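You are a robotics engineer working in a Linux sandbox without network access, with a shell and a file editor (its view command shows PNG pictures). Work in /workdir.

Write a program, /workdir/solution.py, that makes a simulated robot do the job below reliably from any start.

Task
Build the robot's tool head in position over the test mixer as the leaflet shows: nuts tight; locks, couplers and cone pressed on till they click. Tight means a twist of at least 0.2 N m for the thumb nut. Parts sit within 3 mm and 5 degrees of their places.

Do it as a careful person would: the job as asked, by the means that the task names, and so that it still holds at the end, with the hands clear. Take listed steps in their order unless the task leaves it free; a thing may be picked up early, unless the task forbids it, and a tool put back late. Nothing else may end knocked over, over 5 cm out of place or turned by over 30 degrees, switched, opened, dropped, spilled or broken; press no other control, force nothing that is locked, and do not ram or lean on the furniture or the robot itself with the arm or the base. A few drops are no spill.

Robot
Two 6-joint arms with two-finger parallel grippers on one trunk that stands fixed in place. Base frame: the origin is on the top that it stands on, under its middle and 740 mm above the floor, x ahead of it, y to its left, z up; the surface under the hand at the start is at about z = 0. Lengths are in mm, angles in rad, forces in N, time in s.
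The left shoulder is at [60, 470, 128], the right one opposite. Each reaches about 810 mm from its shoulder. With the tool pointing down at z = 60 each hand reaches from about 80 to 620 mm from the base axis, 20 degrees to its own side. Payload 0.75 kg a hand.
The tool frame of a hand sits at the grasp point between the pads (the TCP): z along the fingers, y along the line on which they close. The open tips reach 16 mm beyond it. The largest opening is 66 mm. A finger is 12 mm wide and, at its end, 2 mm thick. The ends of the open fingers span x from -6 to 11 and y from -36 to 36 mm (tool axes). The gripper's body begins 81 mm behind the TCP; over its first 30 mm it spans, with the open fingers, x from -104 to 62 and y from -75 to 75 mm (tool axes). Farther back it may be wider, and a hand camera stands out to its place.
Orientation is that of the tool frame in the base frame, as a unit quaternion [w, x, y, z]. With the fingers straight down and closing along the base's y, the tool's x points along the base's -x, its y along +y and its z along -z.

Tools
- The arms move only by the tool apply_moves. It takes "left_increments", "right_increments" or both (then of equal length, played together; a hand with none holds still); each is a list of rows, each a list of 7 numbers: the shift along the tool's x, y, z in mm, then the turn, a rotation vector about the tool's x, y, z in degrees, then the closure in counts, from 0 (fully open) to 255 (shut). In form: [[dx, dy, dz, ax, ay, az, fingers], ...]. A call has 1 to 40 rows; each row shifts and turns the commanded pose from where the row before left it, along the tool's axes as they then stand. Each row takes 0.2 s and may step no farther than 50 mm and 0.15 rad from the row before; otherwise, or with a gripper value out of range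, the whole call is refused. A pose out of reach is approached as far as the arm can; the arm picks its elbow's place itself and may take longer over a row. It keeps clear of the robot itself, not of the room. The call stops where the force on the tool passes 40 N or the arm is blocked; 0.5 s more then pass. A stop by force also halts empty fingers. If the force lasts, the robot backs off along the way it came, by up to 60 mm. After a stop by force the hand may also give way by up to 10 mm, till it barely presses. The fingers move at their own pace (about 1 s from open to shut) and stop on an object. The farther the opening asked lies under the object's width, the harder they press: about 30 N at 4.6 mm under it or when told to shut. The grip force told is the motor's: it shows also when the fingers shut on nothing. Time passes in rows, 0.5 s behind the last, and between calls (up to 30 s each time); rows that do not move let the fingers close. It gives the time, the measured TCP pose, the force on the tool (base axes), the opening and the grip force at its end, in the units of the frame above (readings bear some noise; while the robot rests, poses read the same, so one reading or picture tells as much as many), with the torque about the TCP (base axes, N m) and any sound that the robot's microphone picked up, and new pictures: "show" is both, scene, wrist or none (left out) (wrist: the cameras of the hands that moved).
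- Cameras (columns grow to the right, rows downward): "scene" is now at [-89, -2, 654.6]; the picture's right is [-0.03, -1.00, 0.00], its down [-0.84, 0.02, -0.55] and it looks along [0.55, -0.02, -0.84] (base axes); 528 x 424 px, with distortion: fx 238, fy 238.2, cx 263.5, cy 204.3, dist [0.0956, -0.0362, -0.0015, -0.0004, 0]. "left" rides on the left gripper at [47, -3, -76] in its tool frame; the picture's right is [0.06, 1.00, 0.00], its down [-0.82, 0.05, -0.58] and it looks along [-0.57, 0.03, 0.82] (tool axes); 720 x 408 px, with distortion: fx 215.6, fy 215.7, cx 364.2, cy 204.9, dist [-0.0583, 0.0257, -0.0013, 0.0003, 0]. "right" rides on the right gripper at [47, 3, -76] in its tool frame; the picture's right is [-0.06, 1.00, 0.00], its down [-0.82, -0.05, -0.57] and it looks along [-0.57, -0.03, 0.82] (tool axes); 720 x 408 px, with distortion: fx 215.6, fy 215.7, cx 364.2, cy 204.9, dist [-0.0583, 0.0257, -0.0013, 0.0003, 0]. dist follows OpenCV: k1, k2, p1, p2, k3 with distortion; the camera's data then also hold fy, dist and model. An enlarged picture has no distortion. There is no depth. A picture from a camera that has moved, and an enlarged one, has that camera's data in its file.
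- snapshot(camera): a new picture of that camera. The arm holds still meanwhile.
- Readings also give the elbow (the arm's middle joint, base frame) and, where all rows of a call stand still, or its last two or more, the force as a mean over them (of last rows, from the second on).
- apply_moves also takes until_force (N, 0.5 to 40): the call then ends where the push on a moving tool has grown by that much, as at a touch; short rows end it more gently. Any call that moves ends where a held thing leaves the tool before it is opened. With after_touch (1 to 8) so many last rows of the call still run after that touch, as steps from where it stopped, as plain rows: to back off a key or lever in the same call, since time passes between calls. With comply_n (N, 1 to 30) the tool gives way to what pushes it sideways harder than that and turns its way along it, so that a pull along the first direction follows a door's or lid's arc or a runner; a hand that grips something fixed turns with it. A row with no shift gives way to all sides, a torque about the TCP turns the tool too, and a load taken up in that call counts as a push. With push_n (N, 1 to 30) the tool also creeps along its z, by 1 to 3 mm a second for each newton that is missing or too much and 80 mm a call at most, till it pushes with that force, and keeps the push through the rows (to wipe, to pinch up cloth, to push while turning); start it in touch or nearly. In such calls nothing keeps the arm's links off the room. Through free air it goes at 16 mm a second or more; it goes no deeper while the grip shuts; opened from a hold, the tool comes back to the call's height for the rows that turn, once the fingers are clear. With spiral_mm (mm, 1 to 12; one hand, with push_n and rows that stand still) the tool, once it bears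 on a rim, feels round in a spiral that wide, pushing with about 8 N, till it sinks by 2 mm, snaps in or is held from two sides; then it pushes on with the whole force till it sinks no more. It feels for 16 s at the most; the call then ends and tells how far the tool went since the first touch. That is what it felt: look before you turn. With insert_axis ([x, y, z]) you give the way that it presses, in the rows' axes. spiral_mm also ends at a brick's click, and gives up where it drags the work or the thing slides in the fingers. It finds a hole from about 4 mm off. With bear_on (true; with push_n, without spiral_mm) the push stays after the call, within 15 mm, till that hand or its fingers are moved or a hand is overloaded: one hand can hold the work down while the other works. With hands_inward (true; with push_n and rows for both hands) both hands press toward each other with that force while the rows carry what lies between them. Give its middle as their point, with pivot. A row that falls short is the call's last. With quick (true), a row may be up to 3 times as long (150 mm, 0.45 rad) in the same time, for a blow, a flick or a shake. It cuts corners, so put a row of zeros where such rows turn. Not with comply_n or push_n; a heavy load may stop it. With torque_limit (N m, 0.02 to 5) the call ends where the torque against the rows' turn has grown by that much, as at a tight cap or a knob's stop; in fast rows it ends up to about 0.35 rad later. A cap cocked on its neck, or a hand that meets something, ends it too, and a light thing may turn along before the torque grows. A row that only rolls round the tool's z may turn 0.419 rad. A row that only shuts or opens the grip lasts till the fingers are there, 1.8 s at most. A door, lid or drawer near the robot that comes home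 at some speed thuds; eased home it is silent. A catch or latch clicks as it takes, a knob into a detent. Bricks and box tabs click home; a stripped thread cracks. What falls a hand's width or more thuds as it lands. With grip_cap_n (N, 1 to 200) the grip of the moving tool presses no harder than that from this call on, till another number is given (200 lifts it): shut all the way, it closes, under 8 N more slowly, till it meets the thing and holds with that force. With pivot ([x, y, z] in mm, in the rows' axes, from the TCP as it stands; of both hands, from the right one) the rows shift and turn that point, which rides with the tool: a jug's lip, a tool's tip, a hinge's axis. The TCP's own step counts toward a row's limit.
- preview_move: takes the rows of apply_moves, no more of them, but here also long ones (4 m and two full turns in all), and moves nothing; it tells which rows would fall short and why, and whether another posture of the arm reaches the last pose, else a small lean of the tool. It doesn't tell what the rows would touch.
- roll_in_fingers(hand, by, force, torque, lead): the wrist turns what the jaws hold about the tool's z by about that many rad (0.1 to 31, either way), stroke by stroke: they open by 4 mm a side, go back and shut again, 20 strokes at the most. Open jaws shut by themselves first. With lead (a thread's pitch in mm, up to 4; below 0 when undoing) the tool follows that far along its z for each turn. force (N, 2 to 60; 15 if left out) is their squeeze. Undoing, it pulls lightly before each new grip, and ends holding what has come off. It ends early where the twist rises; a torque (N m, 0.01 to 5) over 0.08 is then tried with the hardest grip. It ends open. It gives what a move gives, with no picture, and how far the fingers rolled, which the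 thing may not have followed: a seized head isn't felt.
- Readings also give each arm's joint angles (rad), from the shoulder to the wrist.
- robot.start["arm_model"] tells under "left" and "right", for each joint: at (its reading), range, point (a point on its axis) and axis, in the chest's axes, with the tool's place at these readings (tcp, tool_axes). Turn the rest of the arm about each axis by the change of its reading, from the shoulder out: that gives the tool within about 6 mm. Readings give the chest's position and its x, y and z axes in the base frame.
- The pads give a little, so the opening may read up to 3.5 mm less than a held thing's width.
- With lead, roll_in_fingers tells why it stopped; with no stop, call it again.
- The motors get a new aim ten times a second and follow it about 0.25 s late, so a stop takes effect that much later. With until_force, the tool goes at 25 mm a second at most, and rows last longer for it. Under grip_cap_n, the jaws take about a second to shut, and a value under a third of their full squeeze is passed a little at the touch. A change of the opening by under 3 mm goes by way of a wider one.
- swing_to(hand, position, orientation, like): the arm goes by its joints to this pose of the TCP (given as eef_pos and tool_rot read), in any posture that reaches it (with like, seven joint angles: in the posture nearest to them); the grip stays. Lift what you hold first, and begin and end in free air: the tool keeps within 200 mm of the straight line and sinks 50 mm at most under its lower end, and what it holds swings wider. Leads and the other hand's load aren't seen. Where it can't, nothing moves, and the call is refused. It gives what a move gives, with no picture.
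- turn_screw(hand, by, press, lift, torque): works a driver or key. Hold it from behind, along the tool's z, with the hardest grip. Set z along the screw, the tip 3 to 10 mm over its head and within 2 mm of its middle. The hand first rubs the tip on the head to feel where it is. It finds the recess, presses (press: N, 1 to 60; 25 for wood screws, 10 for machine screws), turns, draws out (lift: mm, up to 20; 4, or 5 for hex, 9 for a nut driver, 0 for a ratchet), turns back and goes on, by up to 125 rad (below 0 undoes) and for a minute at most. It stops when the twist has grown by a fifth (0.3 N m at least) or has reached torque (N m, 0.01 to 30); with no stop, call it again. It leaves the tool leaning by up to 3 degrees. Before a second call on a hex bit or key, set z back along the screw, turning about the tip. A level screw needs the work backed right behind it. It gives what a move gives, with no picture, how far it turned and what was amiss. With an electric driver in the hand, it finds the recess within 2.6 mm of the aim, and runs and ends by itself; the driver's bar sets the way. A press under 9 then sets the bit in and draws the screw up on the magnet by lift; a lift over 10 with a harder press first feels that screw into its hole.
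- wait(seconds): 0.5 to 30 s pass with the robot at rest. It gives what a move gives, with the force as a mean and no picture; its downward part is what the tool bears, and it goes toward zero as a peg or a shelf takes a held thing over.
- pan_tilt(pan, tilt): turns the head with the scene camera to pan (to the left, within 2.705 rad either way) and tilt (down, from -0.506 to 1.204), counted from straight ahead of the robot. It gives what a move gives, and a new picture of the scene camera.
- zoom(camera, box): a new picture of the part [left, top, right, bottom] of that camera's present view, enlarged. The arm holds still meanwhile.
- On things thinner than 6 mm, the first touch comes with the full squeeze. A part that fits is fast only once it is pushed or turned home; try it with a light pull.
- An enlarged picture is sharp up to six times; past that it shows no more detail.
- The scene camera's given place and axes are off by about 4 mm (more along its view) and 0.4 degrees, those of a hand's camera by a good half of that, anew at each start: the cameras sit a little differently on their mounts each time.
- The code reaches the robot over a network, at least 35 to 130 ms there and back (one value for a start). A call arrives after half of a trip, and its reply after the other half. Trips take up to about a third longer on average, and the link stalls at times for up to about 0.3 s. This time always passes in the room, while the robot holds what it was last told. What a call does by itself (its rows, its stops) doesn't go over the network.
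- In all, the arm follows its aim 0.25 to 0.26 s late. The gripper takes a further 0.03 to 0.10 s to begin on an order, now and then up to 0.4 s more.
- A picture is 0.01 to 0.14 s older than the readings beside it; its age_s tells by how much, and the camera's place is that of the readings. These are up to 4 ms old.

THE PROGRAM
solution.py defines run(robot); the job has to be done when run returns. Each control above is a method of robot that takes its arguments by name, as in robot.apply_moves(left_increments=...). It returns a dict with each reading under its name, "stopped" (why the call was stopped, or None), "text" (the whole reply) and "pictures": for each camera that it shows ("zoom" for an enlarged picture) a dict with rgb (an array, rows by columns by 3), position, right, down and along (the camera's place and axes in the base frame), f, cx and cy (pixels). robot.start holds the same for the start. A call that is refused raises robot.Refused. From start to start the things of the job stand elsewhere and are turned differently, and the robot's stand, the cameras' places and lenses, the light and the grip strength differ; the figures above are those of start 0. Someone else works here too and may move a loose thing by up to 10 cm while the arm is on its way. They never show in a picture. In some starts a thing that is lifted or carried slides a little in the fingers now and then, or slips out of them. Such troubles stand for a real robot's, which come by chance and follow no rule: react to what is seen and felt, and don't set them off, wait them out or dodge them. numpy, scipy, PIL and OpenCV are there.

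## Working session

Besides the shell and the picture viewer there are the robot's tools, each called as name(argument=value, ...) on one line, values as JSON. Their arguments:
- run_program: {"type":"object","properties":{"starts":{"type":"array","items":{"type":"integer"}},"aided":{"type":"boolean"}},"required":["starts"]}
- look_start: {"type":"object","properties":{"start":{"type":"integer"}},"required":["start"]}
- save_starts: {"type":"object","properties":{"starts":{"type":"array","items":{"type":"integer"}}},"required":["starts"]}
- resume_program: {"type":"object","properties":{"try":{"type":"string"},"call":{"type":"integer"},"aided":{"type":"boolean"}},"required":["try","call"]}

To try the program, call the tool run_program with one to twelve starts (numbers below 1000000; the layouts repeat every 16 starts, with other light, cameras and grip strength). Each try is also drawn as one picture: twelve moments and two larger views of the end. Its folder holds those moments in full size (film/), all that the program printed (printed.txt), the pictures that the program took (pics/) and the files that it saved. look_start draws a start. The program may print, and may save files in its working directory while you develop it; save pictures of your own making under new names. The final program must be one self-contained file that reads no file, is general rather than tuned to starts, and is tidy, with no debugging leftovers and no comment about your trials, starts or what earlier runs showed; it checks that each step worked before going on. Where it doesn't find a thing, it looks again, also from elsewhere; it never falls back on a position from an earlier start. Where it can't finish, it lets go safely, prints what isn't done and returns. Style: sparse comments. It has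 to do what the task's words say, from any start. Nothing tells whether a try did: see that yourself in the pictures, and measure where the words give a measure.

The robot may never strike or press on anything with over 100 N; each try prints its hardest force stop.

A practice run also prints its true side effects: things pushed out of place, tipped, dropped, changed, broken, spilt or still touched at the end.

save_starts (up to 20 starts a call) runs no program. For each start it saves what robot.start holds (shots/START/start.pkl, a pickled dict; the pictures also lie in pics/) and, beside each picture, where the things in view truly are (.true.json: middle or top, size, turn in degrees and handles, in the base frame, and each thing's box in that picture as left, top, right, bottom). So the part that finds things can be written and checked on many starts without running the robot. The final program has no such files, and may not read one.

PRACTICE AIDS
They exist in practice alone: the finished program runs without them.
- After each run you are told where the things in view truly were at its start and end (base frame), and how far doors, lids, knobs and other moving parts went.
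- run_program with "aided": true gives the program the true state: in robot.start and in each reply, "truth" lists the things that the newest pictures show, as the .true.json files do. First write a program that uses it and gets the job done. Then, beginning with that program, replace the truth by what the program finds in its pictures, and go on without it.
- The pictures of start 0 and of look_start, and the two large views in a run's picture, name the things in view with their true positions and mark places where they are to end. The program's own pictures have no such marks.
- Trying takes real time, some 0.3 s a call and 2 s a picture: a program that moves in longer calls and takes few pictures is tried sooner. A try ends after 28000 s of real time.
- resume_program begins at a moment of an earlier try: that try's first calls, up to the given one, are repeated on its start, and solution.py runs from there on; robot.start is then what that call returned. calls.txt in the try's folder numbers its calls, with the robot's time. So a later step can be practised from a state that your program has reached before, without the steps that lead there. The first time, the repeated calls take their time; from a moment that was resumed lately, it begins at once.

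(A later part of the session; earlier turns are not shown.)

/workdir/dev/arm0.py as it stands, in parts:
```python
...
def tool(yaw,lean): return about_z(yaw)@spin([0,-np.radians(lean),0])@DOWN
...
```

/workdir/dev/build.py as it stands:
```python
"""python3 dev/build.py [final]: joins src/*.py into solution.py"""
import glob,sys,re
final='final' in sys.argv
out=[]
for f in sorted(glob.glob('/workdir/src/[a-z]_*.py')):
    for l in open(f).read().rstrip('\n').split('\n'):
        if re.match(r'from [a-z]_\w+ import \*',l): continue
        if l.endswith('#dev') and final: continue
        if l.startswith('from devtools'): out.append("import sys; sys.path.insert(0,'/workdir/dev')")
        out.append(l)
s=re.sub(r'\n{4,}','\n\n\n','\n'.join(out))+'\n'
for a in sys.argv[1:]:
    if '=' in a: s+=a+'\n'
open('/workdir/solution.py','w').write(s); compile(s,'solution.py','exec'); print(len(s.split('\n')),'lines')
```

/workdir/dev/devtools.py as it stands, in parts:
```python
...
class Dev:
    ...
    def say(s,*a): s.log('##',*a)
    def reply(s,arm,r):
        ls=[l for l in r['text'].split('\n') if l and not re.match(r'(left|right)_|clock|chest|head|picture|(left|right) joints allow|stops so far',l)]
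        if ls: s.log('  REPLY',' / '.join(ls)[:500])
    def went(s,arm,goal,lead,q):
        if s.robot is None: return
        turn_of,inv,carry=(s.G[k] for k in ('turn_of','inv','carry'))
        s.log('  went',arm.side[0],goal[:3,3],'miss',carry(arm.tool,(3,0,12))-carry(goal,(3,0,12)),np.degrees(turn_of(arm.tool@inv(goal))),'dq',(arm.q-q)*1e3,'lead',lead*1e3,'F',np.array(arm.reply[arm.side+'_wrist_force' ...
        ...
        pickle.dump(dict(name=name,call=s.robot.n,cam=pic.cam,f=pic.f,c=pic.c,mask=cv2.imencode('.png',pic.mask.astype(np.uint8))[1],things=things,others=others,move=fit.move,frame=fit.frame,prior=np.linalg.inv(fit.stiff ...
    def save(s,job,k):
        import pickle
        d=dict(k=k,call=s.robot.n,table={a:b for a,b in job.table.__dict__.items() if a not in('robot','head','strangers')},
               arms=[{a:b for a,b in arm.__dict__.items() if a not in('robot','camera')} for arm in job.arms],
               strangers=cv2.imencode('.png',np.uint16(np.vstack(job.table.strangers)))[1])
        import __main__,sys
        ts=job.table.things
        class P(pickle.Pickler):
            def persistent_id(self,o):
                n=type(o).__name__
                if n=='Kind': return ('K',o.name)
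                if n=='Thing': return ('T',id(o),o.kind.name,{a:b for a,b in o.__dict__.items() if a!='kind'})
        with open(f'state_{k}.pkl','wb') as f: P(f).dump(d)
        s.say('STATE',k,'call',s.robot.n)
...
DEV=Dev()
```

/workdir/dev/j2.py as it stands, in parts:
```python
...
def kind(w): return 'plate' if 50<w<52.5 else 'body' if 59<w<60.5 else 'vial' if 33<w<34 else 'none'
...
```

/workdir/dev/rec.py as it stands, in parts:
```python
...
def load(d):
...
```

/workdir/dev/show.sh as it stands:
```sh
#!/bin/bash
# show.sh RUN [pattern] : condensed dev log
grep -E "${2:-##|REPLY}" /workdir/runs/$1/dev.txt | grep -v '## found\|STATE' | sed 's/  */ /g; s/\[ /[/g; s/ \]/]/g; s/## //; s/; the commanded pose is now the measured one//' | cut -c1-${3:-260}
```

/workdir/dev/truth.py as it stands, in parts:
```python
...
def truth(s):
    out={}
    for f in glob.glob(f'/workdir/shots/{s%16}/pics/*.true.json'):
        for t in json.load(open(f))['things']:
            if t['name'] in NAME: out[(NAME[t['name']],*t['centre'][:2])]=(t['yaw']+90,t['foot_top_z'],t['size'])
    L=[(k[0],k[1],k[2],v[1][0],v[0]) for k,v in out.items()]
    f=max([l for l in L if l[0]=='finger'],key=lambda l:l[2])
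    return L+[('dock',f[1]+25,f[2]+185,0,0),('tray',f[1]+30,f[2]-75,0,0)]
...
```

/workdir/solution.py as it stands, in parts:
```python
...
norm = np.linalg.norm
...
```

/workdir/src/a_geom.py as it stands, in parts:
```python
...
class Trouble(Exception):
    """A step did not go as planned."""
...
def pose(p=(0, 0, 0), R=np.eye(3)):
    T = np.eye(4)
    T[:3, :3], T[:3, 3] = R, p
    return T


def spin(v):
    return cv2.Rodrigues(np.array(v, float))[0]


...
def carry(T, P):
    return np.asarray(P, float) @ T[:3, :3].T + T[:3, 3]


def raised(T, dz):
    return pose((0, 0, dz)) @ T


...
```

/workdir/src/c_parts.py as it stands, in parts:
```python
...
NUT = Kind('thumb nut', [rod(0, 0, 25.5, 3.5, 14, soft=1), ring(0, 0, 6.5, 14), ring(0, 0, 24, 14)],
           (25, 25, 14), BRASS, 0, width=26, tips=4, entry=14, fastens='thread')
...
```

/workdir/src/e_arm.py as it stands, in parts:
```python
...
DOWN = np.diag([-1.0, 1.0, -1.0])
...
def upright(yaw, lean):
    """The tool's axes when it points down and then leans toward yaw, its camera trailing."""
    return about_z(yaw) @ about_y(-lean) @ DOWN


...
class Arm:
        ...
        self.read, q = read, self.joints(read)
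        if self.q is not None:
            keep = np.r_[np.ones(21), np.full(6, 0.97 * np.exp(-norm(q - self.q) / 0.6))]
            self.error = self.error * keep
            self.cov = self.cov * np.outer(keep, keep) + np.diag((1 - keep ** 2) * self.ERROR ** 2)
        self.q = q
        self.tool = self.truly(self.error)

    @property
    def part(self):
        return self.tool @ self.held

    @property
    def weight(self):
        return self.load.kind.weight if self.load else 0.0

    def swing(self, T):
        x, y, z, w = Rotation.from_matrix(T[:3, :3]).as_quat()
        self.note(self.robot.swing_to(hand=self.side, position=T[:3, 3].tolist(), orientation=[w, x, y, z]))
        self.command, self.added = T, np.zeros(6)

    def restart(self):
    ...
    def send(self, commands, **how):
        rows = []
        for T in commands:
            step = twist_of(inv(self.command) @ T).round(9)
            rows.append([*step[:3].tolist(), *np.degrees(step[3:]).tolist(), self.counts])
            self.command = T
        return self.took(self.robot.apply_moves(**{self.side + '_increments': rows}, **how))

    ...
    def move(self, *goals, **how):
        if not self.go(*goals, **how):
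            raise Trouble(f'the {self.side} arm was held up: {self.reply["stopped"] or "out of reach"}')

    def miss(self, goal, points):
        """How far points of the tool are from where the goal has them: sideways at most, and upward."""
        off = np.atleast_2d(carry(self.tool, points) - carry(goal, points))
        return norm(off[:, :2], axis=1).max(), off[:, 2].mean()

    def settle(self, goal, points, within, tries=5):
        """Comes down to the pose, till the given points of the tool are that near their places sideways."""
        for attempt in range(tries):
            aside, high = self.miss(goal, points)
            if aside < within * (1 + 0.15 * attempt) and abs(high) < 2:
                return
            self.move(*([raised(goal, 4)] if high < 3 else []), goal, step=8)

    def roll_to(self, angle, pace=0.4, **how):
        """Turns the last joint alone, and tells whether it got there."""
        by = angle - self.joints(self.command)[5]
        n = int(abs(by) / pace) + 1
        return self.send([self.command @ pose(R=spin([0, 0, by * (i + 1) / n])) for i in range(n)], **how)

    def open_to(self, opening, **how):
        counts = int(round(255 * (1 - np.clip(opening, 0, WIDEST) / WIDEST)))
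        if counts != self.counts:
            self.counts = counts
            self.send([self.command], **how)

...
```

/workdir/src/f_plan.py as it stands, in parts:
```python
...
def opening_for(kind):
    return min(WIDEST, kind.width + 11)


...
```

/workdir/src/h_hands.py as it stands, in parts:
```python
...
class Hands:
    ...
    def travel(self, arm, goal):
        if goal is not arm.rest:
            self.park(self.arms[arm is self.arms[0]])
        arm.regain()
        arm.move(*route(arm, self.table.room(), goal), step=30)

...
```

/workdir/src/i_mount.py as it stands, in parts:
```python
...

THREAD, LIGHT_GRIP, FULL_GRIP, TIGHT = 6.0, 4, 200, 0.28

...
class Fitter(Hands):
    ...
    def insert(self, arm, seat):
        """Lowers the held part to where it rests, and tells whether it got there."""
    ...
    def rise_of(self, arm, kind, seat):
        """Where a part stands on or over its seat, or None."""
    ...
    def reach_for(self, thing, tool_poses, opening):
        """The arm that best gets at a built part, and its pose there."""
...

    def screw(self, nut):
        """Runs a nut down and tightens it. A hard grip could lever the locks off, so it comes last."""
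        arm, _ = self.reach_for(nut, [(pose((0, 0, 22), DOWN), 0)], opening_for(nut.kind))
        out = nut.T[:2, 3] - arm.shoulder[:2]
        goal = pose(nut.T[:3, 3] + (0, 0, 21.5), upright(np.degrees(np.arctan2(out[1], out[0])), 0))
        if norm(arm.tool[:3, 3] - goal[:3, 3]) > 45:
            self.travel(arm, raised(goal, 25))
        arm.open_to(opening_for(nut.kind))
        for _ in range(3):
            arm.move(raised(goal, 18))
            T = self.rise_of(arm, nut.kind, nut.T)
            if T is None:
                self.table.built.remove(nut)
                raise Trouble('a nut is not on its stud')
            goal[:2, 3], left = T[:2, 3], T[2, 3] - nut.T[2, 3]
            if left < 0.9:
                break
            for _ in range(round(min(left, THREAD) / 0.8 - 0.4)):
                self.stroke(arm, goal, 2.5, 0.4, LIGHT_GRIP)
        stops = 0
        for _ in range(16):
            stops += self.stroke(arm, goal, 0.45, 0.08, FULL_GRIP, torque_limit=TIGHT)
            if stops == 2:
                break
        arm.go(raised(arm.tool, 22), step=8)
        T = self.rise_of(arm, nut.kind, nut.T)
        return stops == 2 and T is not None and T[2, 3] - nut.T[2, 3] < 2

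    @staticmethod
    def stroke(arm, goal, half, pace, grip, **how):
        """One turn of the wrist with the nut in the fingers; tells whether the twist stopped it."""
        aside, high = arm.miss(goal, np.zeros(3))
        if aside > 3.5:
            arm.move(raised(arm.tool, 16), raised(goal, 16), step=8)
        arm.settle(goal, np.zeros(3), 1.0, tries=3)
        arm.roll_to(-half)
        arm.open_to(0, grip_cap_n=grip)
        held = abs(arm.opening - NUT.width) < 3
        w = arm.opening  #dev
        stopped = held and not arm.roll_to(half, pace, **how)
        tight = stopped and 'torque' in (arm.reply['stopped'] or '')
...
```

```bash
cd /workdir && cat runs/024_start2/printed.txt | tail -5; dev/show.sh 024_start2 '##|REPLY' 200
```

```text
[480] carry thumb nut right 0.73 [375.3 -549.1 0.] [292.3 -147.5 166.] lean 0.00
[494] gripped thumb nut 25.90
[507] lowered thumb nut [0.9 0.6 6.6]
[508] stands [0.3 0.3 6.5] 0.07
[512] checked thumb nut 0.85 [0.4 -0.2 7.8]
[514] checked thumb nut 0.84 [-0.1 -0.6 8.5]
[520] stroke 4 26.10 26.10 4.10 2.49 0.07 [-1.6 0.6 1.] [-0.1 -0.8 -1.8]
[526] stroke 4 26.60 26.00 2.10 2.49 0.04 [3.1 4. 1.6] [-0.5 0.1 -1.2]
[532] stroke 4 26.60 26.10 3.80 2.50 0.06 [-0.9 -0.7 -0.3] [-0.2 -1.1 -1.8]
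[537] stroke 4 26.80 25.90 4.50 2.50 0.03 [-0.7 0.1 0.3] [-0.4 -0.8 -2.4]
[543] stroke 4 26.50 26.30 5.00 2.50 0.04 [5.4 6.7 0.] [-0.4 -1. -2.2]
[550] stroke 4 26.20 25.90 5.00 2.50 0.03 [3.5 5.3 -0.5] [-0.2 -1. -1.1]
[555] stroke 4 26.50 26.20 2.30 2.51 0.03 [1.1 2. 0.5] [-0.4 -1. -0.8]
[559] checked thumb nut 0.87 [-0.1 -0.8 2.2]
[563] stroke 4 26.70 29.20 4.90 2.49 0.38 [2.2 9.6 -6.4] [-5.3 8.6 -1.6]
[569] REPLY heard: pop
[569] stroke 4 25.90 26.20 3.50 2.47 0.46 [1.6 19.9 -1.7] [-10.5 12.9 0.1]
[570] REPLY heard: pop
[573] checked thumb nut 0.87 [-0.1 -0.9 1.9]
[577] REPLY stopped in row 12 (right hand): the held thing left the tool
[577] stroke 4 26.10 20.50 2.60 1.13 -0.04 [-1.5 2.9 6.9] [-7.4 3. -1.3]
[586] stroke 4 26.70 27.40 2.90 2.44 0.46 [0.3 19.2 -3.6] [-9.3 12.4 -1.8]
[594] REPLY stopped in row 6 (right hand): the torque grew by the amount asked
[594] stroke 200 25.30 24.70 24.70 -0.12 -0.19 [-0.5 -1. 2.5] [-0.9 -2.6 -3.9]
[600] REPLY stopped in row 4 (right hand): the torque grew by the amount asked
[600] stroke 200 25.50 24.60 25.40 -0.23 -0.18 [-0.8 -0.1 0.2] [-1.1 -2.9 -3.]
[604] checked thumb nut 0.87 [-0.2 -0.5 1.3]
[612] REPLY heard: snap
[612] pressed 1 7 [1.2 0.8 14.5]
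[620] REPLY heard: snap
[620] pressed 1 7 [-2.7 7.1 7.]
[622] carry thumb nut right 0.77 [277.3 -530.1 0.] [291.6 -51.5 166.] lean 0.00
[630] gripped thumb nut 25.60
[638] lowered thumb nut [0.4 0.1 6.7]
[639] stands [0.2 0.1 6.3] 0.16
[643] checked thumb nut 0.87 [-0.3 -0.4 8.1]
[645] checked thumb nut 0.87 [-0.2 -0.5 8.3]
[651] REPLY heard: pop, pop / stopped in row 7 (right hand): the held thing left the tool
[651] stroke 4 26.70 25.80 3.80 -0.49 -0.05 [-0.5 -3.5 -0.5] [-0.5 0.6 -1.3]
[657] stroke 4 26.50 25.70 4.00 2.48 0.06 [0.9 0.9 3.9] [0.6 -1.3 -2.6]
[664] stroke 4 26.90 26.20 2.80 2.49 0.02 [4.7 7.5 0.] [-0.7 -0.8 -1.3]
[670] stroke 4 26.70 26.50 3.20 2.48 0.03 [-3. -4.5 -0.6] [-0.2 -0.5 -3.]
[676] stroke 4 27.10 26.00 2.60 2.48 0.05 [7.7 14.4 0.2] [-0.1 -1.2 -0.2]
[682] stroke 4 26.50 26.00 4.50 2.48 0.03 [5.6 8. 7.8] [0.8 -2.1 -3.1]
[688] stroke 4 26.70 25.80 3.60 2.49 0.08 [5.7 10.7 0.6] [-0. -1.1 0.2]
[692] checked thumb nut 0.88 [-0.1 -1. 2.9]
[696] REPLY stopped in row 13 (right hand): the held thing left the tool
[696] stroke 4 26.40 26.10 4.30 2.49 0.00 [-2.1 -3.3 0.9] [0.4 -3.1 0.8]
[701] stroke 4 26.80 26.50 3.50 2.46 0.44 [-3.4 14.7 -3.9] [-12.3 10.5 1.8]
[706] stroke 4 26.20 26.60 4.40 2.47 0.37 [-2.6 12.2 -3.5] [-13. 11. 2.4]
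[710] checked thumb nut 0.84 [-0.1 -0.6 1.9]
[715] REPLY stopped in row 7 (right hand): the force on the tool passed its limit at 51 N (the readings are from after the stop)
[715] stroke 4 26.30 28.20 0.70 -0.46 0.02 [4.4 9.7 2.6] [-17.1 21.9 5.7]
[723] REPLY stopped in row 7 (right hand): the force on the tool passed its limit at 56 N (the readings are from after the stop)
[723] stroke 4 26.30 28.30 1.30 -0.45 0.12 [4.7 11. 2.8] [-17.4 22.3 5.3]
[732] REPLY stopped in row 7 (right hand): the torque grew by the amount asked
[732] stroke 200 25.40 24.40 25.20 -0.03 -0.17 [-3. -3.6 0.4] [-0.8 -3.3 -0.3]
[738] REPLY stopped in row 5 (right hand): the torque grew by the amount asked
[738] stroke 200 25.40 25.50 25.30 -0.27 -0.15 [-3. -4.7 -4.5] [-0.2 -0.8 -1.6]
[742] checked thumb nut 0.86 [-0.2 -0.4 2.]
[742] TROUBLE the thumb nut is not fast
[753] checked thumb nut 0.86 [-0.3 -0.3 1.8]
[758] stroke 4 26.60 27.20 3.50 2.48 0.27 [5.7 23.2 0.2] [-7.8 8.3 3.4]
[766] REPLY stopped in row 9 (right hand): the force on the tool passed its limit at 59 N (the readings are from after the stop)
[766] stroke 4 26.50 19.10 0.00 0.00 0.03 [1.5 2.2 2.2] [-7.7 24.3 7.9]
[770] checked thumb nut 0.81 [-0.7 -0. 2.]
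[776] stroke 4 36.00 36.00 2.30 -2.50 -0.40 [14.8 12.3 -9.2] [14.5 -5. 1.2]
[782] stroke 4 37.70 37.70 3.20 -2.50 -0.26 [8.4 8.1 -9.3] [7.4 -1.5 2.5]
[786] checked thumb nut 0.85 [0.7 -0.1 0.1]
[791] REPLY stopped in row 10 (right hand): the held thing left the tool
[791] stroke 200 25.20 0.00 19.60 0.20 0.02 [-3.4 -4.6 -2.4] [1.6 -8.6 1.6]
[798] REPLY stopped in row 12 (right hand): the held thing left the tool
[798] stroke 200 24.40 0.00 19.80 0.43 -0.03 [-2. -2.3 -1.] [0.1 -8.1 0.7]
[806] REPLY stopped in row 9 (right hand): the held thing left the tool
[806] stroke 200 24.30 0.10 19.30 0.18 0.00 [-1.3 -2.9 -2.4] [1.9 -8.5 1.6]
[814] REPLY stopped in row 9 (right hand): the held thing left the tool
[814] stroke 200 25.10 0.00 19.60 0.16 0.00 [-2.3 -3.5 -1.6] [1.4 -8.6 1.7]
[823] REPLY stopped in row 12 (right hand): the held thing left the tool
[823] stroke 200 24.90 0.00 19.90 0.35 0.03 [-3.7 -5.4 -2.5] [0.8 -8.5 1.5]
[831] REPLY stopped in row 11 (right hand): the held thing left the tool
[831] stroke 200 24.50 0.10 19.50 0.20 0.02 [-0.2 -0.9 -0.2] [1.3 -8.3 1.5]
[838] REPLY stopped in row 12 (right hand): the held thing left the tool
[838] stroke 200 25.20 0.10 20.10 0.34 -0.03 [-2.8 -4.5 -1.5] [1.6 -8.3 1.3]
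[845] REPLY stopped in row 12 (right hand): the held thing left the tool
[845] stroke 200 25.50 0.10 19.30 0.44 0.01 [-2.9 -6.3 -3.5] [0.7 -7.9 1.2]
[853] REPLY stopped in row 11 (right hand): the held thing left the tool
[853] stroke 200 24.80 0.00 19.70 0.24 0.03 [-1.7 -2.1 -2.] [1.9 -8.1 2.1]
[861] REPLY stopped in row 12 (right hand): the held thing left the tool
[861] stroke 200 25.30 0.00 19.10 0.29 -0.01 [-3.7 -6. -3.] [1.1 -8.1 1.6]
[869] REPLY stopped in row 10 (right hand): the held thing left the tool
[869] stroke 200 25.20 0.00 19.10 0.24 0.02 [-4.1 -6. -3.6] [0.8 -8.5 1.7]
[877] REPLY stopped in row 12 (right hand): the held thing left the tool
[877] stroke 200 24.90 0.20 19.20 0.43 -0.01 [-3.3 -4.3 -3.2] [0.7 -8. 1.1]
[885] REPLY stopped in row 12 (right hand): the held thing left the tool
[885] stroke 200 25.10 0.00 19.60 0.43 0.00 [-3.3 -4.9 -2.1] [0.5 -7.9 0.9]
[893] REPLY stopped in row 10 (right hand): the held thing left the tool
[893] stroke 200 25.00 0.00 20.10 0.22 0.03 [-3.4 -3.9 -1.6] [2.8 -8.2 1.9]
[901] REPLY stopped in row 12 (right hand): the held thing left the tool
[901] stroke 200 24.90 0.00 19.90 0.30 -0.02 [-0.9 0.4 1.] [2.2 -7.9 1.3]
[910] REPLY stopped in row 11 (right hand): the held thing left the tool
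[910] stroke 200 24.30 0.00 19.80 0.21 0.04 [-1.2 -1.4 -0.3] [1.6 -8.2 1.7]
[914] checked thumb nut 0.88 [-0.2 -0.8 2.1]
[914] TROUBLE the thumb nut is not fast
[925] checked thumb nut 0.89 [-0.5 -0.8 2.6]
[930] stroke 4 0.20 0.20 0.00 -2.50 -0.03 [-3.1 -6.2 -1.6] [-2. -1.8 19.]
[937] stroke 4 0.00 0.00 19.30 -2.50 -0.07 [0.2 0.9 2.] [-1.7 -2.9 9.4]
[945] stroke 4 26.00 26.70 4.50 2.46 0.33 [-0.2 13. -0.5] [-10.2 9.6 4.8]
[949] checked thumb nut 0.88 [-0.4 -1. 2.1]
[953] stroke 4 26.30 27.00 3.70 2.46 0.44 [-5.1 8.9 -4.5] [-13. 10.9 1.5]
[958] REPLY stopped in row 9 (right hand): the force on the tool passed its limit at 58 N (the readings are from after the stop)
[958] stroke 4 26.20 17.50 1.40 0.14 0.05 [-0.2 -7.9 -5.2] [-3.1 22.3 7.5]
[962] checked thumb nut 0.84 [-0.5 -0.7 1.8]
[968] stroke 4 38.60 38.60 2.90 -2.45 -0.75 [-14.4 -8.5 13.3] [-20.2 0.1 -8.8]
[971] REPLY stopped in row 10 (right hand): the force on the tool passed its limit at 46 N (the readings are from after the stop)
[971] TROUBLE the right arm was held up: stopped in row 10 (right hand): the force on the tool passed its limit at 46 N (the readings are from after the stop)
[982] checked thumb nut 0.86 [-0.3 -0.4 1.4]
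[987] stroke 4 26.20 26.60 4.50 2.47 0.40 [-1.4 13. -3.7] [-10.9 10.2 3.]
[991] checked thumb nut 0.86 [-0.4 -0.4 1.6]
[995] REPLY stopped in row 9 (right hand): the force on the tool passed its limit at 59 N (the readings are from after the stop)
[995] stroke 4 26.30 19.60 1.50 0.09 0.06 [4.7 3.4 1.5] [-3.4 22.8 5.6]
[998] REPLY stopped in row 8 (right hand): the force on the tool passed its limit at 45 N (the readings are from after the stop)
[998] TROUBLE the right arm was held up: stopped in row 8 (right hand): the force on the tool passed its limit at 45 N (the readings are from after the stop)
[1009] checked thumb nut 0.87 [-0.7 -1. 2.3]
[1014] stroke 4 26.40 25.70 4.40 2.46 0.38 [-3.5 8.3 -4.5] [-10.8 11.2 2.6]
[1021] stroke 4 26.40 26.70 4.50 2.47 0.33 [-0.8 7.7 -2.3] [-5.3 8.9 1.2]
[1025] checked thumb nut 0.87 [-0.3 -0.4 1.5]
[1030] stroke 4 26.20 26.90 5.10 2.49 0.04 [-1.1 -1.4 0.2] [0.8 0.1 -1.3]
[1034] checked thumb nut 0.86 [-0.2 -0.6 1.7]
[1040] REPLY stopped in row 9 (right hand): the force on the tool passed its limit at 58 N (the readings are from after the stop)
[1040] stroke 4 26.30 19.70 1.50 0.09 0.05 [1.1 -2.8 -1.6] [-4.5 22.5 7.7]
[1049] REPLY stopped in row 8 (right hand): the held thing left the tool
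[1049] stroke 4 26.10 26.20 8.30 -0.23 -0.01 [-4.2 -8.3 -0.3] [-0. 0. 5.9]
[1057] REPLY stopped in row 12 (right hand): the held thing left the tool
[1057] stroke 200 25.20 0.00 18.50 0.44 -0.01 [-2.7 -6.4 -2.7] [-0.5 -9. 5.9]
[1064] REPLY stopped in row 12 (right hand): the held thing left the tool
[1064] stroke 200 25.30 0.20 19.10 0.39 0.00 [-4.2 -6.7 -3.7] [-0.7 -9. 5.6]
[1072] REPLY stopped in row 7 (right hand): the torque grew by the amount asked
[1072] stroke 200 24.90 23.10 24.80 -0.01 -0.01 [-2.7 -5.3 1.2] [-1.3 -4. 1.]
[1079] REPLY stopped in row 8 (right hand): the torque grew by the amount asked
[1079] stroke 200 25.20 23.70 24.80 0.07 0.02 [-2.7 -5. 0.] [-0.6 -3.4 1.2]
[1083] checked thumb nut 0.85 [-0.1 -0.4 1.6]
[1092] REPLY heard: snap
[1092] pressed 1 7 [2.7 0.7 8.5]
[1100] REPLY heard: snap
[1100] pressed 1 7 [-2.2 5.5 5.9]
[1102] carry changer cone right 0.99 [385.3 -440. 0.] [291.9 -99.5 166.] lean 10.00
[1112] gripped changer cone 38.90
[1121] REPLY heard: snap
[1121] lowered changer cone [-0.2 0.6 0.8]
[1122] stands [-0.5 0.6 0.7] 0.92
[1122] pressed 1 4 [1. 2.8 15.5]
[1126] checked changer cone 0.78 [-0.3 0.5 0.9]
```

View /workdir/runs/024_start2/film.png

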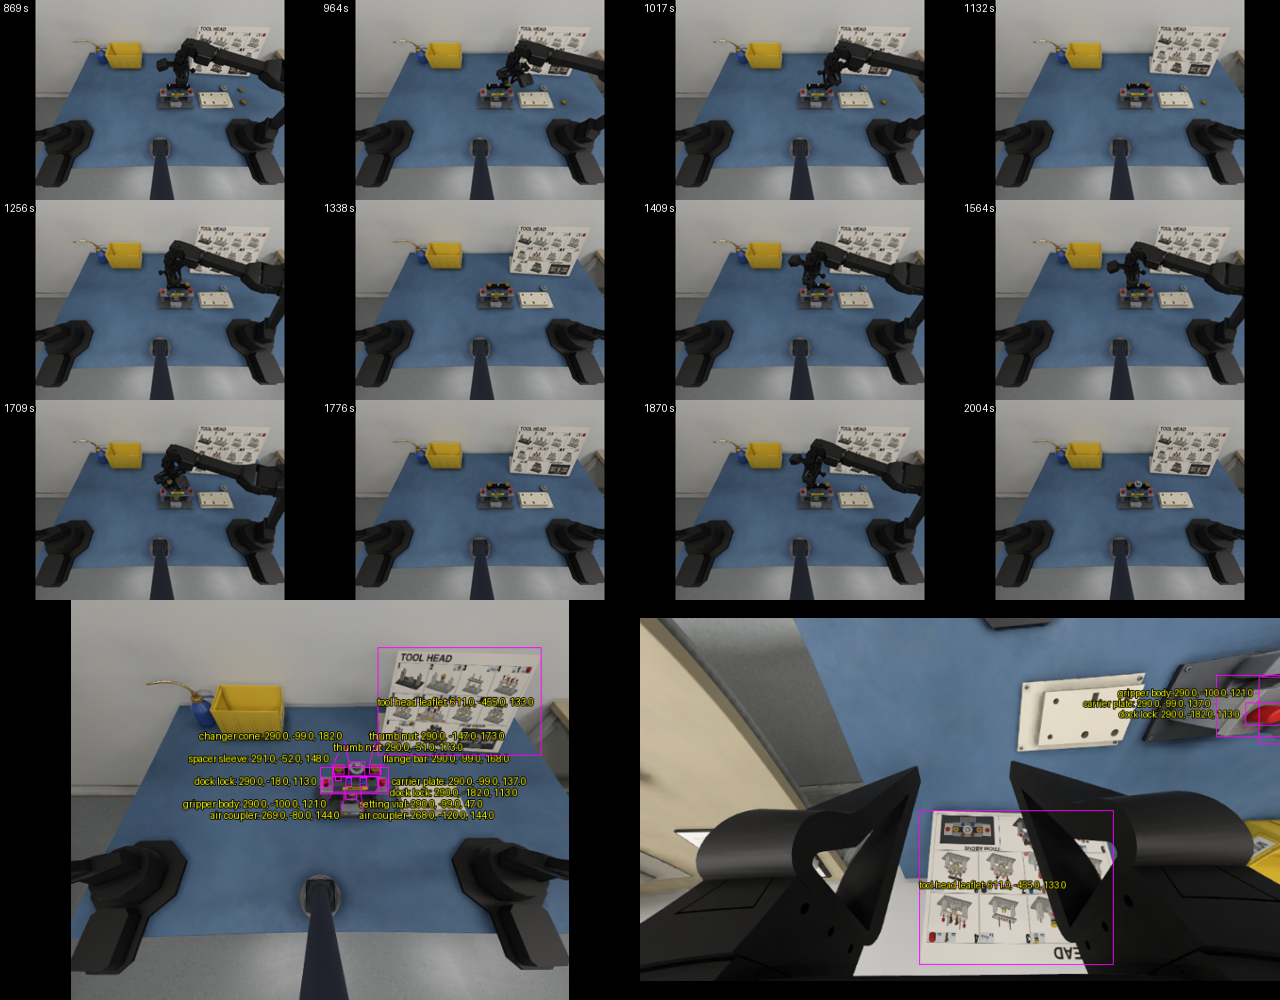

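```bash
cd /workdir && grep -E "fit#.*check thumb" runs/024_start2/dev.txt | head -8 | cut -c1-150; cat dev/fitlib.py dev/rec.py dev/mont.py; python3 - <<'E'
import sys; sys.path.insert(0,'dev')
import rec
L=rec.load('runs/024_start2')
for i,(n,a,r) in enumerate(L):
    if r and 'torque grew' in (r.get('text') or ''):
        print(i,n,a); print(r['text']); break
E
```

```text
[512]   fit#9 check thumb nut 0.85 96 x [ 0.  -0.5  7.8 -1.  -0.4  0. ] sd [0.3 0.2 0.4 0.7 0.6 1. ]
[514]   fit#11 check thumb nut 0.84 96 x [-0.6 -0.1  8.5  0.1  0.2  0. ] sd [0.3 0.3 0.4 0.7 0.6 1. ]
[559]   fit#13 check thumb nut 0.87 93 x [-0.7 -0.3  2.2 -0.   0.8  0. ] sd [0.3 0.2 0.4 0.7 0.6 1. ]
[573]   fit#15 check thumb nut 0.87 93 x [-0.8 -0.3  1.9 -0.3  0.4 -0. ] sd [0.2 0.2 0.4 0.8 0.6 1. ]
[604]   fit#17 check thumb nut 0.87 96 x [-0.5 -0.1  1.3  0.1 -0.  -0. ] sd [0.3 0.2 0.4 0.7 0.6 1. ]
[643]   fit#28 check thumb nut 0.87 96 x [-0.4  0.   8.1 -0.1  1.  -0. ] sd [0.3 0.2 0.4 0.7 0.6 1. ]
[645]   fit#30 check thumb nut 0.87 99 x [-0.6 -0.   8.3 -0.6  0.7  0. ] sd [0.3 0.2 0.3 0.7 0.6 1. ]
[692]   fit#32 check thumb nut 0.88 93 x [-0.9 -0.4  2.9 -1.   0.1  0. ] sd [0.3 0.2 0.3 0.7 0.6 1. ]
import os; os.environ['OMP_NUM_THREADS']=os.environ['OPENBLAS_NUM_THREADS']='1'
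import sys,glob,pickle,time; sys.path[:0]=['/workdir/dev','/workdir/src']
import rec,draw
from e_arm import *
np.set_printoptions(precision=1,suppress=True,linewidth=200)
K6=np.array([1,1,1,57.3,57.3,57.3]); _L={}
def getfit(run,k):
    d='/workdir/runs/'+run
    if d not in _L: _L[d]=rec.load(d)
    L=_L[d]; F=pickle.load(open(f'{d}/fits/{k:03d}.pkl','rb'))
    base=int(open(d+'/dev.txt').readline().split(']')[0][1:]); base=base if base>30 else 0
    n=F['call']-base
    while L[n][0]!='zoom': n-=1
    pic=Picture(rec.rgb(L[n][2]['pictures']['zoom'])); pic.cam=F['cam']; pic.mask=cv2.imdecode(F['mask'],0)>0
    return pic,F
"""Development recorder: logs every call of the robot with its reply."""
import pickle, time
class Rec:
    def __init__(s,robot,start=None):
        s._r=robot; s.start=start or robot.start; s.Refused=robot.Refused; s.n=0
        s.f=open('log.pkl','wb'); s.put('start',{},s.start)
    def put(s,name,kw,r):
        r=dict(r)
        r['pictures']={c:{k:v for k,v in p.items() if k!='rgb'} for c,p in (r.get('pictures') or {}).items()}
        pickle.dump((name,kw,r),s.f); s.f.flush()
    def note(s,tag,**kw):
        pickle.dump(('note',dict(kw,tag=tag),{}),s.f); s.f.flush()
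    def __getattr__(s,name):
        fn=getattr(s._r,name)
        def call(**kw):
            r=fn(**kw); s.n+=1; s.put(name,kw,r); return r
        return call
def load(d):
    import glob, numpy as np
    from PIL import Image
    out=[]
    with open(d+'/log.pkl','rb') as f:
        while True:
            try: out.append(pickle.load(f))
            except EOFError: break
    files=sorted(glob.glob(d+'/pics/*.png'),key=lambda p:(int(p.split('/')[-1].split('_')[0]),p))
    groups={}
    for p in files: groups.setdefault(int(p.split('/')[-1].split('_')[0]),{})[p.split('_')[-1][:-4]]=p
    it=iter(groups.values())
    for name,kw,r in out:
        if r.get('pictures'):
            g=next(it,None)
            if g is None: break
            for c,p in r['pictures'].items(): p['file']=g[c]
    return out
def rgb(p):
    import numpy as np
    from PIL import Image
    return dict(p,rgb=np.array(Image.open(p['file']).convert('RGB')))
import sys
from PIL import Image, ImageDraw
def mont(files,out,cols=2,scale=1.0):
    ims=[Image.open(f).convert('RGB') for f in files]
    ims=[i.resize((int(i.width*scale),int(i.height*scale)),Image.LANCZOS) for i in ims]
    w=max(i.width for i in ims);h=max(i.height for i in ims)
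    rows=(len(ims)+cols-1)//cols
    M=Image.new('RGB',(w*cols,h*rows))
    for k,i in enumerate(ims):
        M.paste(i,(k%cols*w,k//cols*h))
        ImageDraw.Draw(M).text((k%cols*w+3,k//cols*h+3),files[k].split('/')[-1],fill=(0,255,0))
    M.save(out)
if __name__=='__main__':
    mont(sys.argv[4:],sys.argv[1],int(sys.argv[2]),float(sys.argv[3]))Traceback (most recent call last):
  File "<stdin>", line 3, in <module>
  File "/workdir/dev/rec.py", line 34, in load
    for c,p in r['pictures'].items(): p['file']=g[c]
                                                ~^^^
KeyError: 'scene'
```

```bash
cd /workdir && ls runs/024_start2/pics | head -5; python3 - <<'E'
import re
s=open('dev/rec.py').read()
s=s.replace("""    for name,kw,r in out:
        if r.get('pictures'):
            g=next(it,None)
            if g is None: break
            for c,p in r['pictures'].items(): p['file']=g[c]
""","""    zooms=iter([p for p in files if p.endswith('_zoom.png')])
    for name,kw,r in out:
        for c,p in (r.get('pictures') or {}).items():
            if c=='zoom': p['file']=next(zooms,None)
            elif name=='start': p['file']=d+'/pics/000_'+c+'.png'
""")
open('dev/rec.py','w').write(s)
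import sys; sys.path.insert(0,'dev')
import rec
L=rec.load('runs/024_start2')
for i,(n,a,r) in enumerate(L):
    if r and 'torque grew' in (r.get('text') or ''):
        print(i,n,a); print(r['text'])
        for j in range(i-2,i+3): print(L[j][0],{k:(len(v) if isinstance(v,list) else v) for k,v in L[j][1].items()},L[j][2]['clock'],L[j][2]['right_wrist_torque'],L[j][2]['right_wrist_force'],L[j][2]['right_joint angles'])
        break
E
python3 dev/mont.py /tmp/m.png 2 1.0 runs/024_start2/fits/0{11,13,17,30}.jpg
```

```text
1008_zoom.json
1008_zoom.png
1021_zoom.json
1021_zoom.png
1035_scene.json
114 apply_moves {'right_increments': [[-0.0, 0.0, 0.0, 0.0, 0.0, 4.297183463481174, 255], [0.0, 0.0, 0.0, -0.0, 0.0, 4.297183463481174, 255], [0.0, 0.0, 0.0, 0.0, 0.0, 4.297183463481174, 255], [0.0, 0.0, 0.0, 0.0, -0.0, 4.297183463481174, 255], [0.0, 0.0, 0.0, 0.0, 0.0, 4.297183463481174, 255], [0.0, 0.0, 0.0, -0.0, -0.0, 4.297183463481174, 255], [0.0, 0.0, 0.0, 0.0, 0.0, 4.297183463481174, 255], [0.0, 0.0, 0.0, -0.0, -0.0, 4.297183463481174, 255], [0.0, 0.0, 0.0, 0.0, 0.0, 4.297183463481174, 255], [-0.0, -0.0, 0.0, 0.0, -0.0, 4.297183463481174, 255], [-0.0, 0.0, 0.0, -0.0, -0.0, 4.297183463481174, 255], [-0.0, 0.0, 0.0, 0.0, 0.0, 4.297183463481174, 255]], 'torque_limit': 0.28}
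clock: 1067.8
left_eef_pos: [273.3, 569.2, 290.1]
left_tool_rot: [-0.014, -0.001, 0.999, 0.03]
left_wrist_force: [0.1, 0.1, -0.4]
left_wrist_torque: [0.01, 0.02, -0.02]
left_gripper_width: 34.9
left_finger_force: 0.0
left_joint angles: [-0.38, -0.387, 0.0, 1.752, -0.066, 1.78, -0.393]
left_elbow: [6.5, 448.8, 427.7]
right_eef_pos: [289.9, -148.1, 184.5]
right_tool_rot: [0.015, -0.525, 0.851, -0.028]
right_wrist_force: [-0.5, -1.0, 2.5]
right_wrist_torque: [0.32, -0.21, -0.19]
right_gripper_width: 24.7
right_finger_force: 24.7
right_joint angles: [0.983, 0.126, 0.0, 1.559, -0.063, 1.454, -0.117]
right_elbow: [113.2, -389.6, 417.5]
right joints allow a turn about the tool's z of: [3.142, -2.793]
chest position: [-0.1, 0.1, 127.9]
chest axes: [[1.0, 0.0, 0.0], [0.0, 1.0, 0.0], [0.0, 0.0, 1.0]]
head pan, tilt: [0.0, 1.002]
stopped in row 6 (right hand): the torque grew by the amount asked; the commanded pose is now the measured one
apply_moves {'right_increments': 2} 1063.7 [-0.29, 0.19, -0.06] [4.0, 7.1, 5.8] [0.981, 0.127, 0.0, 1.557, -0.063, 1.447, -0.469]
apply_moves {'right_increments': 1, 'grip_cap_n': 200} 1064.7 [-0.28, 0.2, 0.03] [2.6, 4.6, 4.4] [0.981, 0.127, 0.0, 1.557, -0.063, 1.447, -0.475]
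apply_moves {'right_increments': 12, 'torque_limit': 0.28} 1067.8 [0.32, -0.21, -0.19] [-0.5, -1.0, 2.5] [0.983, 0.126, 0.0, 1.559, -0.063, 1.454, -0.117]
apply_moves {'right_increments': 1, 'grip_cap_n': 200} 1068.9 [-0.15, 0.02, -0.03] [0.3, 0.5, 1.4] [0.981, 0.126, 0.0, 1.559, -0.063, 1.454, -0.126]
apply_moves {'right_increments': 1} 1069.7 [-0.31, 0.28, -0.03] [4.6, 6.2, 3.6] [0.981, 0.126, 0.0, 1.559, -0.063, 1.452, -0.016]
```

View /tmp/m.png

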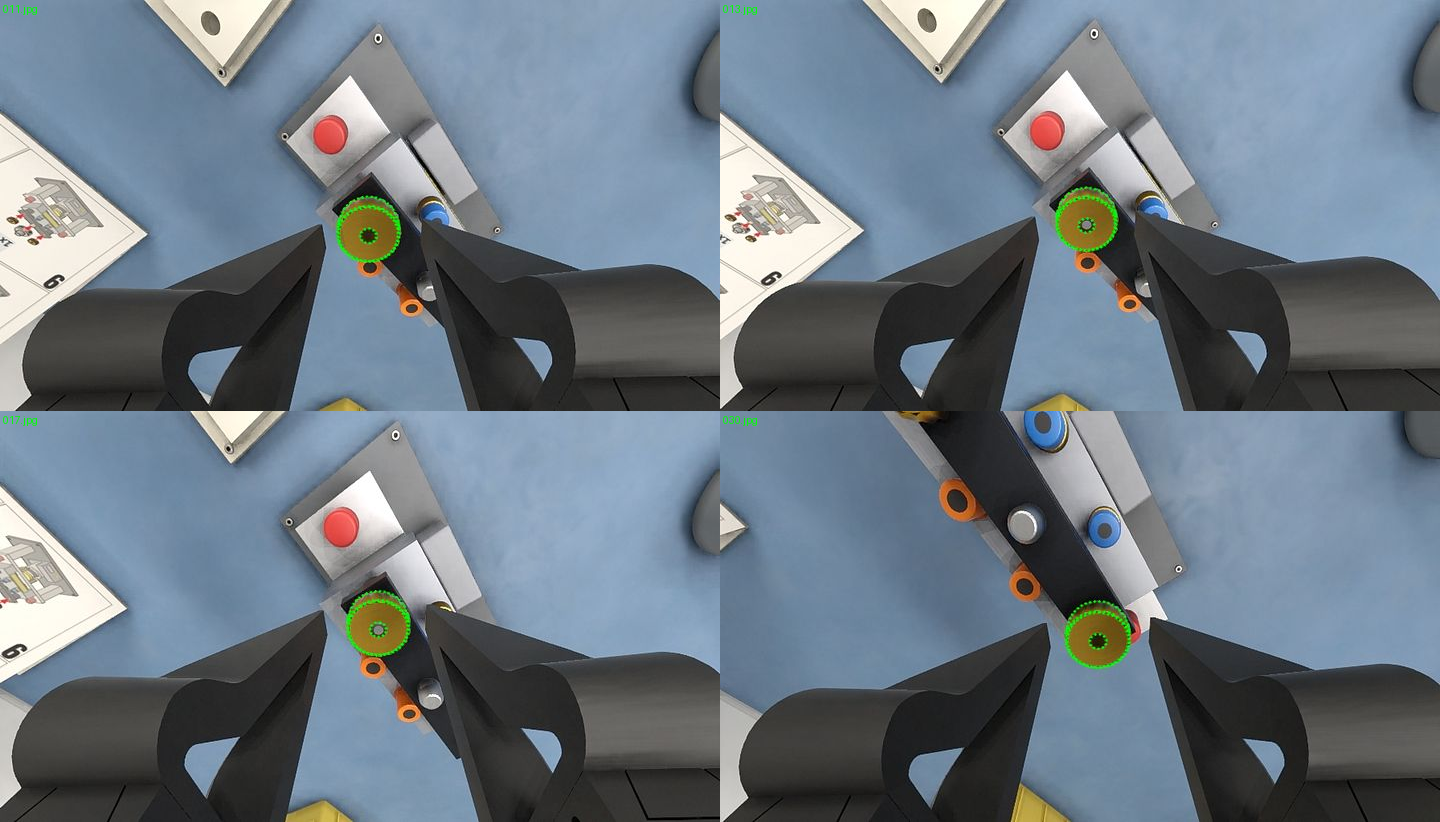

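```bash
cd /workdir && python3 - <<'E'
s=open('src/i_mount.py').read()
i=s.index('    def screw(self, nut):')
s=s[:i]+'''    def screw(self, nut):
        """Runs a nut down and tightens it. A hard grip could lever the locks off, so it comes last."""
        arm, _ = self.reach_for(nut, [(pose((0, 0, 22), DOWN), 0)], opening_for(NUT))
        out = nut.T[:2, 3] - arm.shoulder[:2]
        goal = pose(nut.T[:3, 3] + (0, 0, 21.5), upright(np.degrees(np.arctan2(out[1], out[0])), 0))
        if norm(arm.tool[:3, 3] - goal[:3, 3]) > 45:
            self.travel(arm, raised(goal, 25))
        arm.open_to(opening_for(NUT))
        left = self.thread_left(arm, nut, goal)
        DEV.truth(arm, nut)  #dev
        to_turn = 2 * np.pi * THREAD - 1.2
        for _ in range(14):
            if to_turn > 0.3:
                to_turn -= self.run_down(arm, goal, min(5, to_turn))
                DEV.truth(arm, nut)  #dev
        left = self.thread_left(arm, nut, goal)
        tight = any(self.tighten(arm, raised(goal, -1.5) @ pose(-GRIP_MIDDLE), nut) for _ in range(10))
        DEV.truth(arm, nut)  #dev
        return tight and self.thread_left(arm, nut, goal) < 3

    def thread_left(self, arm, nut, goal):
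        """Looks how high the nut stands over its seat, and centres the goal on it."""
        arm.move(raised(arm.tool, max(0, goal[2, 3] + 18 - arm.tool[2, 3])), raised(goal, 18), step=8)
        T = self.rise_of(arm, NUT, nut.T)
        if T is None:
            self.table.built.remove(nut)
            raise Trouble('a nut is not on its stud')
        goal[:2, 3] = T[:2, 3]
        return T[2, 3] - nut.T[2, 3]

    @staticmethod
    def grip_nut(arm, goal, angle, grip):
        if arm.miss(goal, np.zeros(3))[0] > 3.5:
            arm.move(raised(arm.tool, 16), raised(goal, 16), step=8)
        arm.settle(goal, np.zeros(3), 0.8, tries=3)
        arm.roll_to(angle)
        arm.open_to(0, grip_cap_n=grip)
        return abs(arm.opening - NUT.width) < 3

    @staticmethod
    def release_nut(arm):
        arm.open_to(opening_for(NUT), grip_cap_n=FULL_GRIP)
        arm.roll_to(0.0)

    def run_down(self, arm, goal, angle):
        """One long turn of the wrist with a light grip; tells how far it went."""
        held = self.grip_nut(arm, goal, -angle / 2, LIGHT_GRIP)
        start = arm.q[5]
        w = arm.opening  #dev
        if held:
            arm.roll_to(angle / 2)
        turned = arm.q[5] - start
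        DEV.say('stroke', w, arm.opening, arm.reply[arm.side + '_finger_force'], float(turned), arm.twist, arm.force, arm.tool[:3, 3] - goal[:3, 3])  #dev
        self.release_nut(arm)
        return turned

    def tighten(self, arm, goal, nut):
        """One short turn with a hard grip, step by step; tells whether the nut bore the twist."""
        over = 0
        if self.grip_nut(arm, goal, -0.5, FULL_GRIP):
            centre = carry(arm.tool, GRIP_MIDDLE)
            while arm.q[5] < 0.5 and over < 2 and norm(carry(arm.tool, GRIP_MIDDLE) - centre) < 4:
                step = pose(GRIP_MIDDLE) @ pose(R=spin([0, 0, 0.05 if over else 0.12])) @ pose(-GRIP_MIDDLE)
                if not arm.send([arm.command @ step]):
                    break
                over = over + 1 if arm.twist > TIGHT else 0
                DEV.say('twist', arm.opening, arm.reply[arm.side + '_finger_force'], float(arm.q[5]), arm.twist, arm.force, carry(arm.tool, GRIP_MIDDLE) - carry(goal, GRIP_MIDDLE))  #dev
                DEV.truth(arm, nut)  #dev
        self.release_nut(arm)
        DEV.truth(arm, nut)  #dev
        return over == 2
'''
s=s.replace("THREAD, LIGHT_GRIP, FULL_GRIP, TIGHT = 6.0, 4, 200, 0.28","THREAD, LIGHT_GRIP, FULL_GRIP, TIGHT = 6.0, 2, 200, 0.34\nGRIP_MIDDLE = np.array([4.0, 0, 0])")
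open('src/i_mount.py','w').write(s)
s=open('src/e_arm.py').read()
s=s.replace('''    def swing(self, T):''','''    @property
    def twist(self):
        """The torque with which the last joint turns the tool, its friction included."""
        return float(-self.read[:3, 2] @ self.reply[self.side + '_wrist_torque'])

    def swing(self, T):''')
open('src/e_arm.py','w').write(s)
s=open('dev/devtools.py').read()
s=s.replace("    def save(s,job,k):",'''    def truth(s,arm,thing):
        if s.robot is None or not s.G.get('TRUTH'): return
        r=s.robot.snapshot(camera=arm.side)
        for t in r.get('truth') or []:
            if t.get('name')==thing.kind.name and abs(t['middle'][1]-thing.T[1,3])<20 and t['middle'][2]>100: s.say('   truth',t['middle'],t.get('turn',t.get('turned')) or t)
    def save(s,job,k):''')
open('dev/devtools.py','w').write(s)
E
cat shots/2/pics/000_scene.true.json | head -c 600; python3 dev/build.py "RESUME='/workdir/runs/022_start2/state_9.pkl'" STOP=10 TRUTH=1; sed -n 1,12p dev/truth.py
```

```text
{"time_s": 0.0, "things": [{"name": "setting vial", "centre": [237.0, 107.0, 31.0], "size": [35.0, 35.0, 62.0], "yaw": -95.0, "tilt": 0, "foot_top_z": [0.0, 62.0], "box": [182, 223, 199, 243]}, {"name": "carrier plate", "centre": [348.0, 143.0, 43.0], "size": [192.0, 52.0, 86.0], "yaw": -79.0, "tilt": 0, "foot_top_z": [0.0, 86.0], "box": [143, 187, 211, 228]}, {"name": "gripper finger", "centre": [265.0, -285.0, 35.0], "size": [14.0, 28.0, 57.0], "yaw": -90.0, "tilt": 0, "foot_top_z": [6.0, 63.0], "box": [316, 186, 324, 200]}, {"name": "gripper finger", "centre": [265.0, -340.0, 35.0], "size":1751 lines
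import json,glob
NAME={'setting vial':'vial','carrier plate':'plate','gripper finger':'finger','gripper body':'body','finger sensor':'sensor','air coupler':'coupler','spacer sleeve':'sleeve','flange bar':'bar','thumb nut':'nut','dock lock':'lock','changer cone':'cone'}
def truth(s):
    out={}
    for f in glob.glob(f'/workdir/shots/{s%16}/pics/*.true.json'):
        for t in json.load(open(f))['things']:
            if t['name'] in NAME: out[(NAME[t['name']],*t['centre'][:2])]=(t['yaw']+90,t['foot_top_z'],t['size'])
    L=[(k[0],k[1],k[2],v[1][0],v[0]) for k,v in out.items()]
    f=max([l for l in L if l[0]=='finger'],key=lambda l:l[2])
    return L+[('dock',f[1]+25,f[2]+185,0,0),('tray',f[1]+30,f[2]-75,0,0)]
if __name__=='__main__':
    seen=set()
```

```bash
cd /workdir && python3 - <<'E'
s=open('dev/devtools.py').read()
i=s.index("        for t in r.get('truth')"); j=s.index("    def save")
s=s[:i]+'''        tr=r.get('truth') or []
        for t in (tr['things'] if isinstance(tr,dict) else tr):
            if t.get('name')==thing.kind.name and abs(t['centre'][1]-thing.T[1,3])<20 and t['centre'][2]>100: s.say('   truth',t['centre'],t['yaw'],t.get('tilt'))
'''+s[j:]
open('dev/devtools.py','w').write(s)
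E
```

```text
(no output)
```

resume_program(try="022_start2", call=480, aided=true)

```text
start 2: the program ran to its end; ended at 1536 s after 595 calls; force stops 0; side effects: none; picture: runs/025_start2/film.png
truly, at the start (base frame, mm): setting vial middle [237.0, 107.0, 31.0], turned -95.0 degrees; carrier plate middle [348.0, 143.0, 43.0], turned -79.0 degrees; gripper finger middle [265.0, -285.0, 35.0], turned -90.0 degrees; gripper finger middle [265.0, -340.0, 35.0], turned -90.0 degrees; gripper body middle [147.0, 141.0, 17.0], turned -78.0 degrees; finger sensor middle [325.0, -285.0, 23.0], turned -90.0 degrees; spacer sleeve middle [385.0, 292.0, 10.0], turned -79.0 degrees; finger sensor middle [325.0, -340.0, 23.0], turned -90.0 degrees; spacer sleeve middle [202.0, 302.0, 10.0], turned -60.0 degrees; flange bar middle [491.0, 106.0, 10.0], turned -53.0 degrees; air coupler middle [265.0, -405.0, 26.0], turned -90.0 degrees; thumb nut middle [272.0, -529.0, 7.0], turned -113.0 degrees; dock lock middle [453.0, -266.0, 9.0], turned -98.0 degrees; air coupler middle [325.0, -405.0, 26.0], turned -90.0 degrees; thumb nut middle [370.0, -549.0, 7.0], turned -57.0 degrees; dock lock middle [377.0, -384.0, 9.0], turned -115.0 degrees
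truly, at the end (base frame, mm): setting vial middle [290.0, -99.0, 47.0], turned -95.0 degrees; carrier plate middle [290.0, -100.0, 137.0], turned -90.0 degrees; gripper body middle [290.0, -100.0, 121.0], turned -90.0 degrees; finger sensor middle [311.0, -81.0, 140.0], turned 1.0 degrees; flange bar middle [290.0, -99.0, 168.0], turned -90.0 degrees; air coupler middle [268.0, -120.0, 144.0], turned -14.0 degrees; thumb nut middle [290.0, -52.0, 173.0], turned -81.0 degrees; dock lock middle [290.0, -18.0, 113.0], turned -158.0 degrees; air coupler middle [269.0, -80.0, 144.0], turned -44.0 degrees; thumb nut middle [290.0, -148.0, 173.0], turned 39.0 degrees; dock lock middle [290.0, -182.0, 113.0], turned -37.0 degrees; changer cone middle [382.0, -441.0, 16.0], turned -55.0 degrees; tool head leaflet middle [611.0, -455.0, 133.0], turned -97.0 degrees
```

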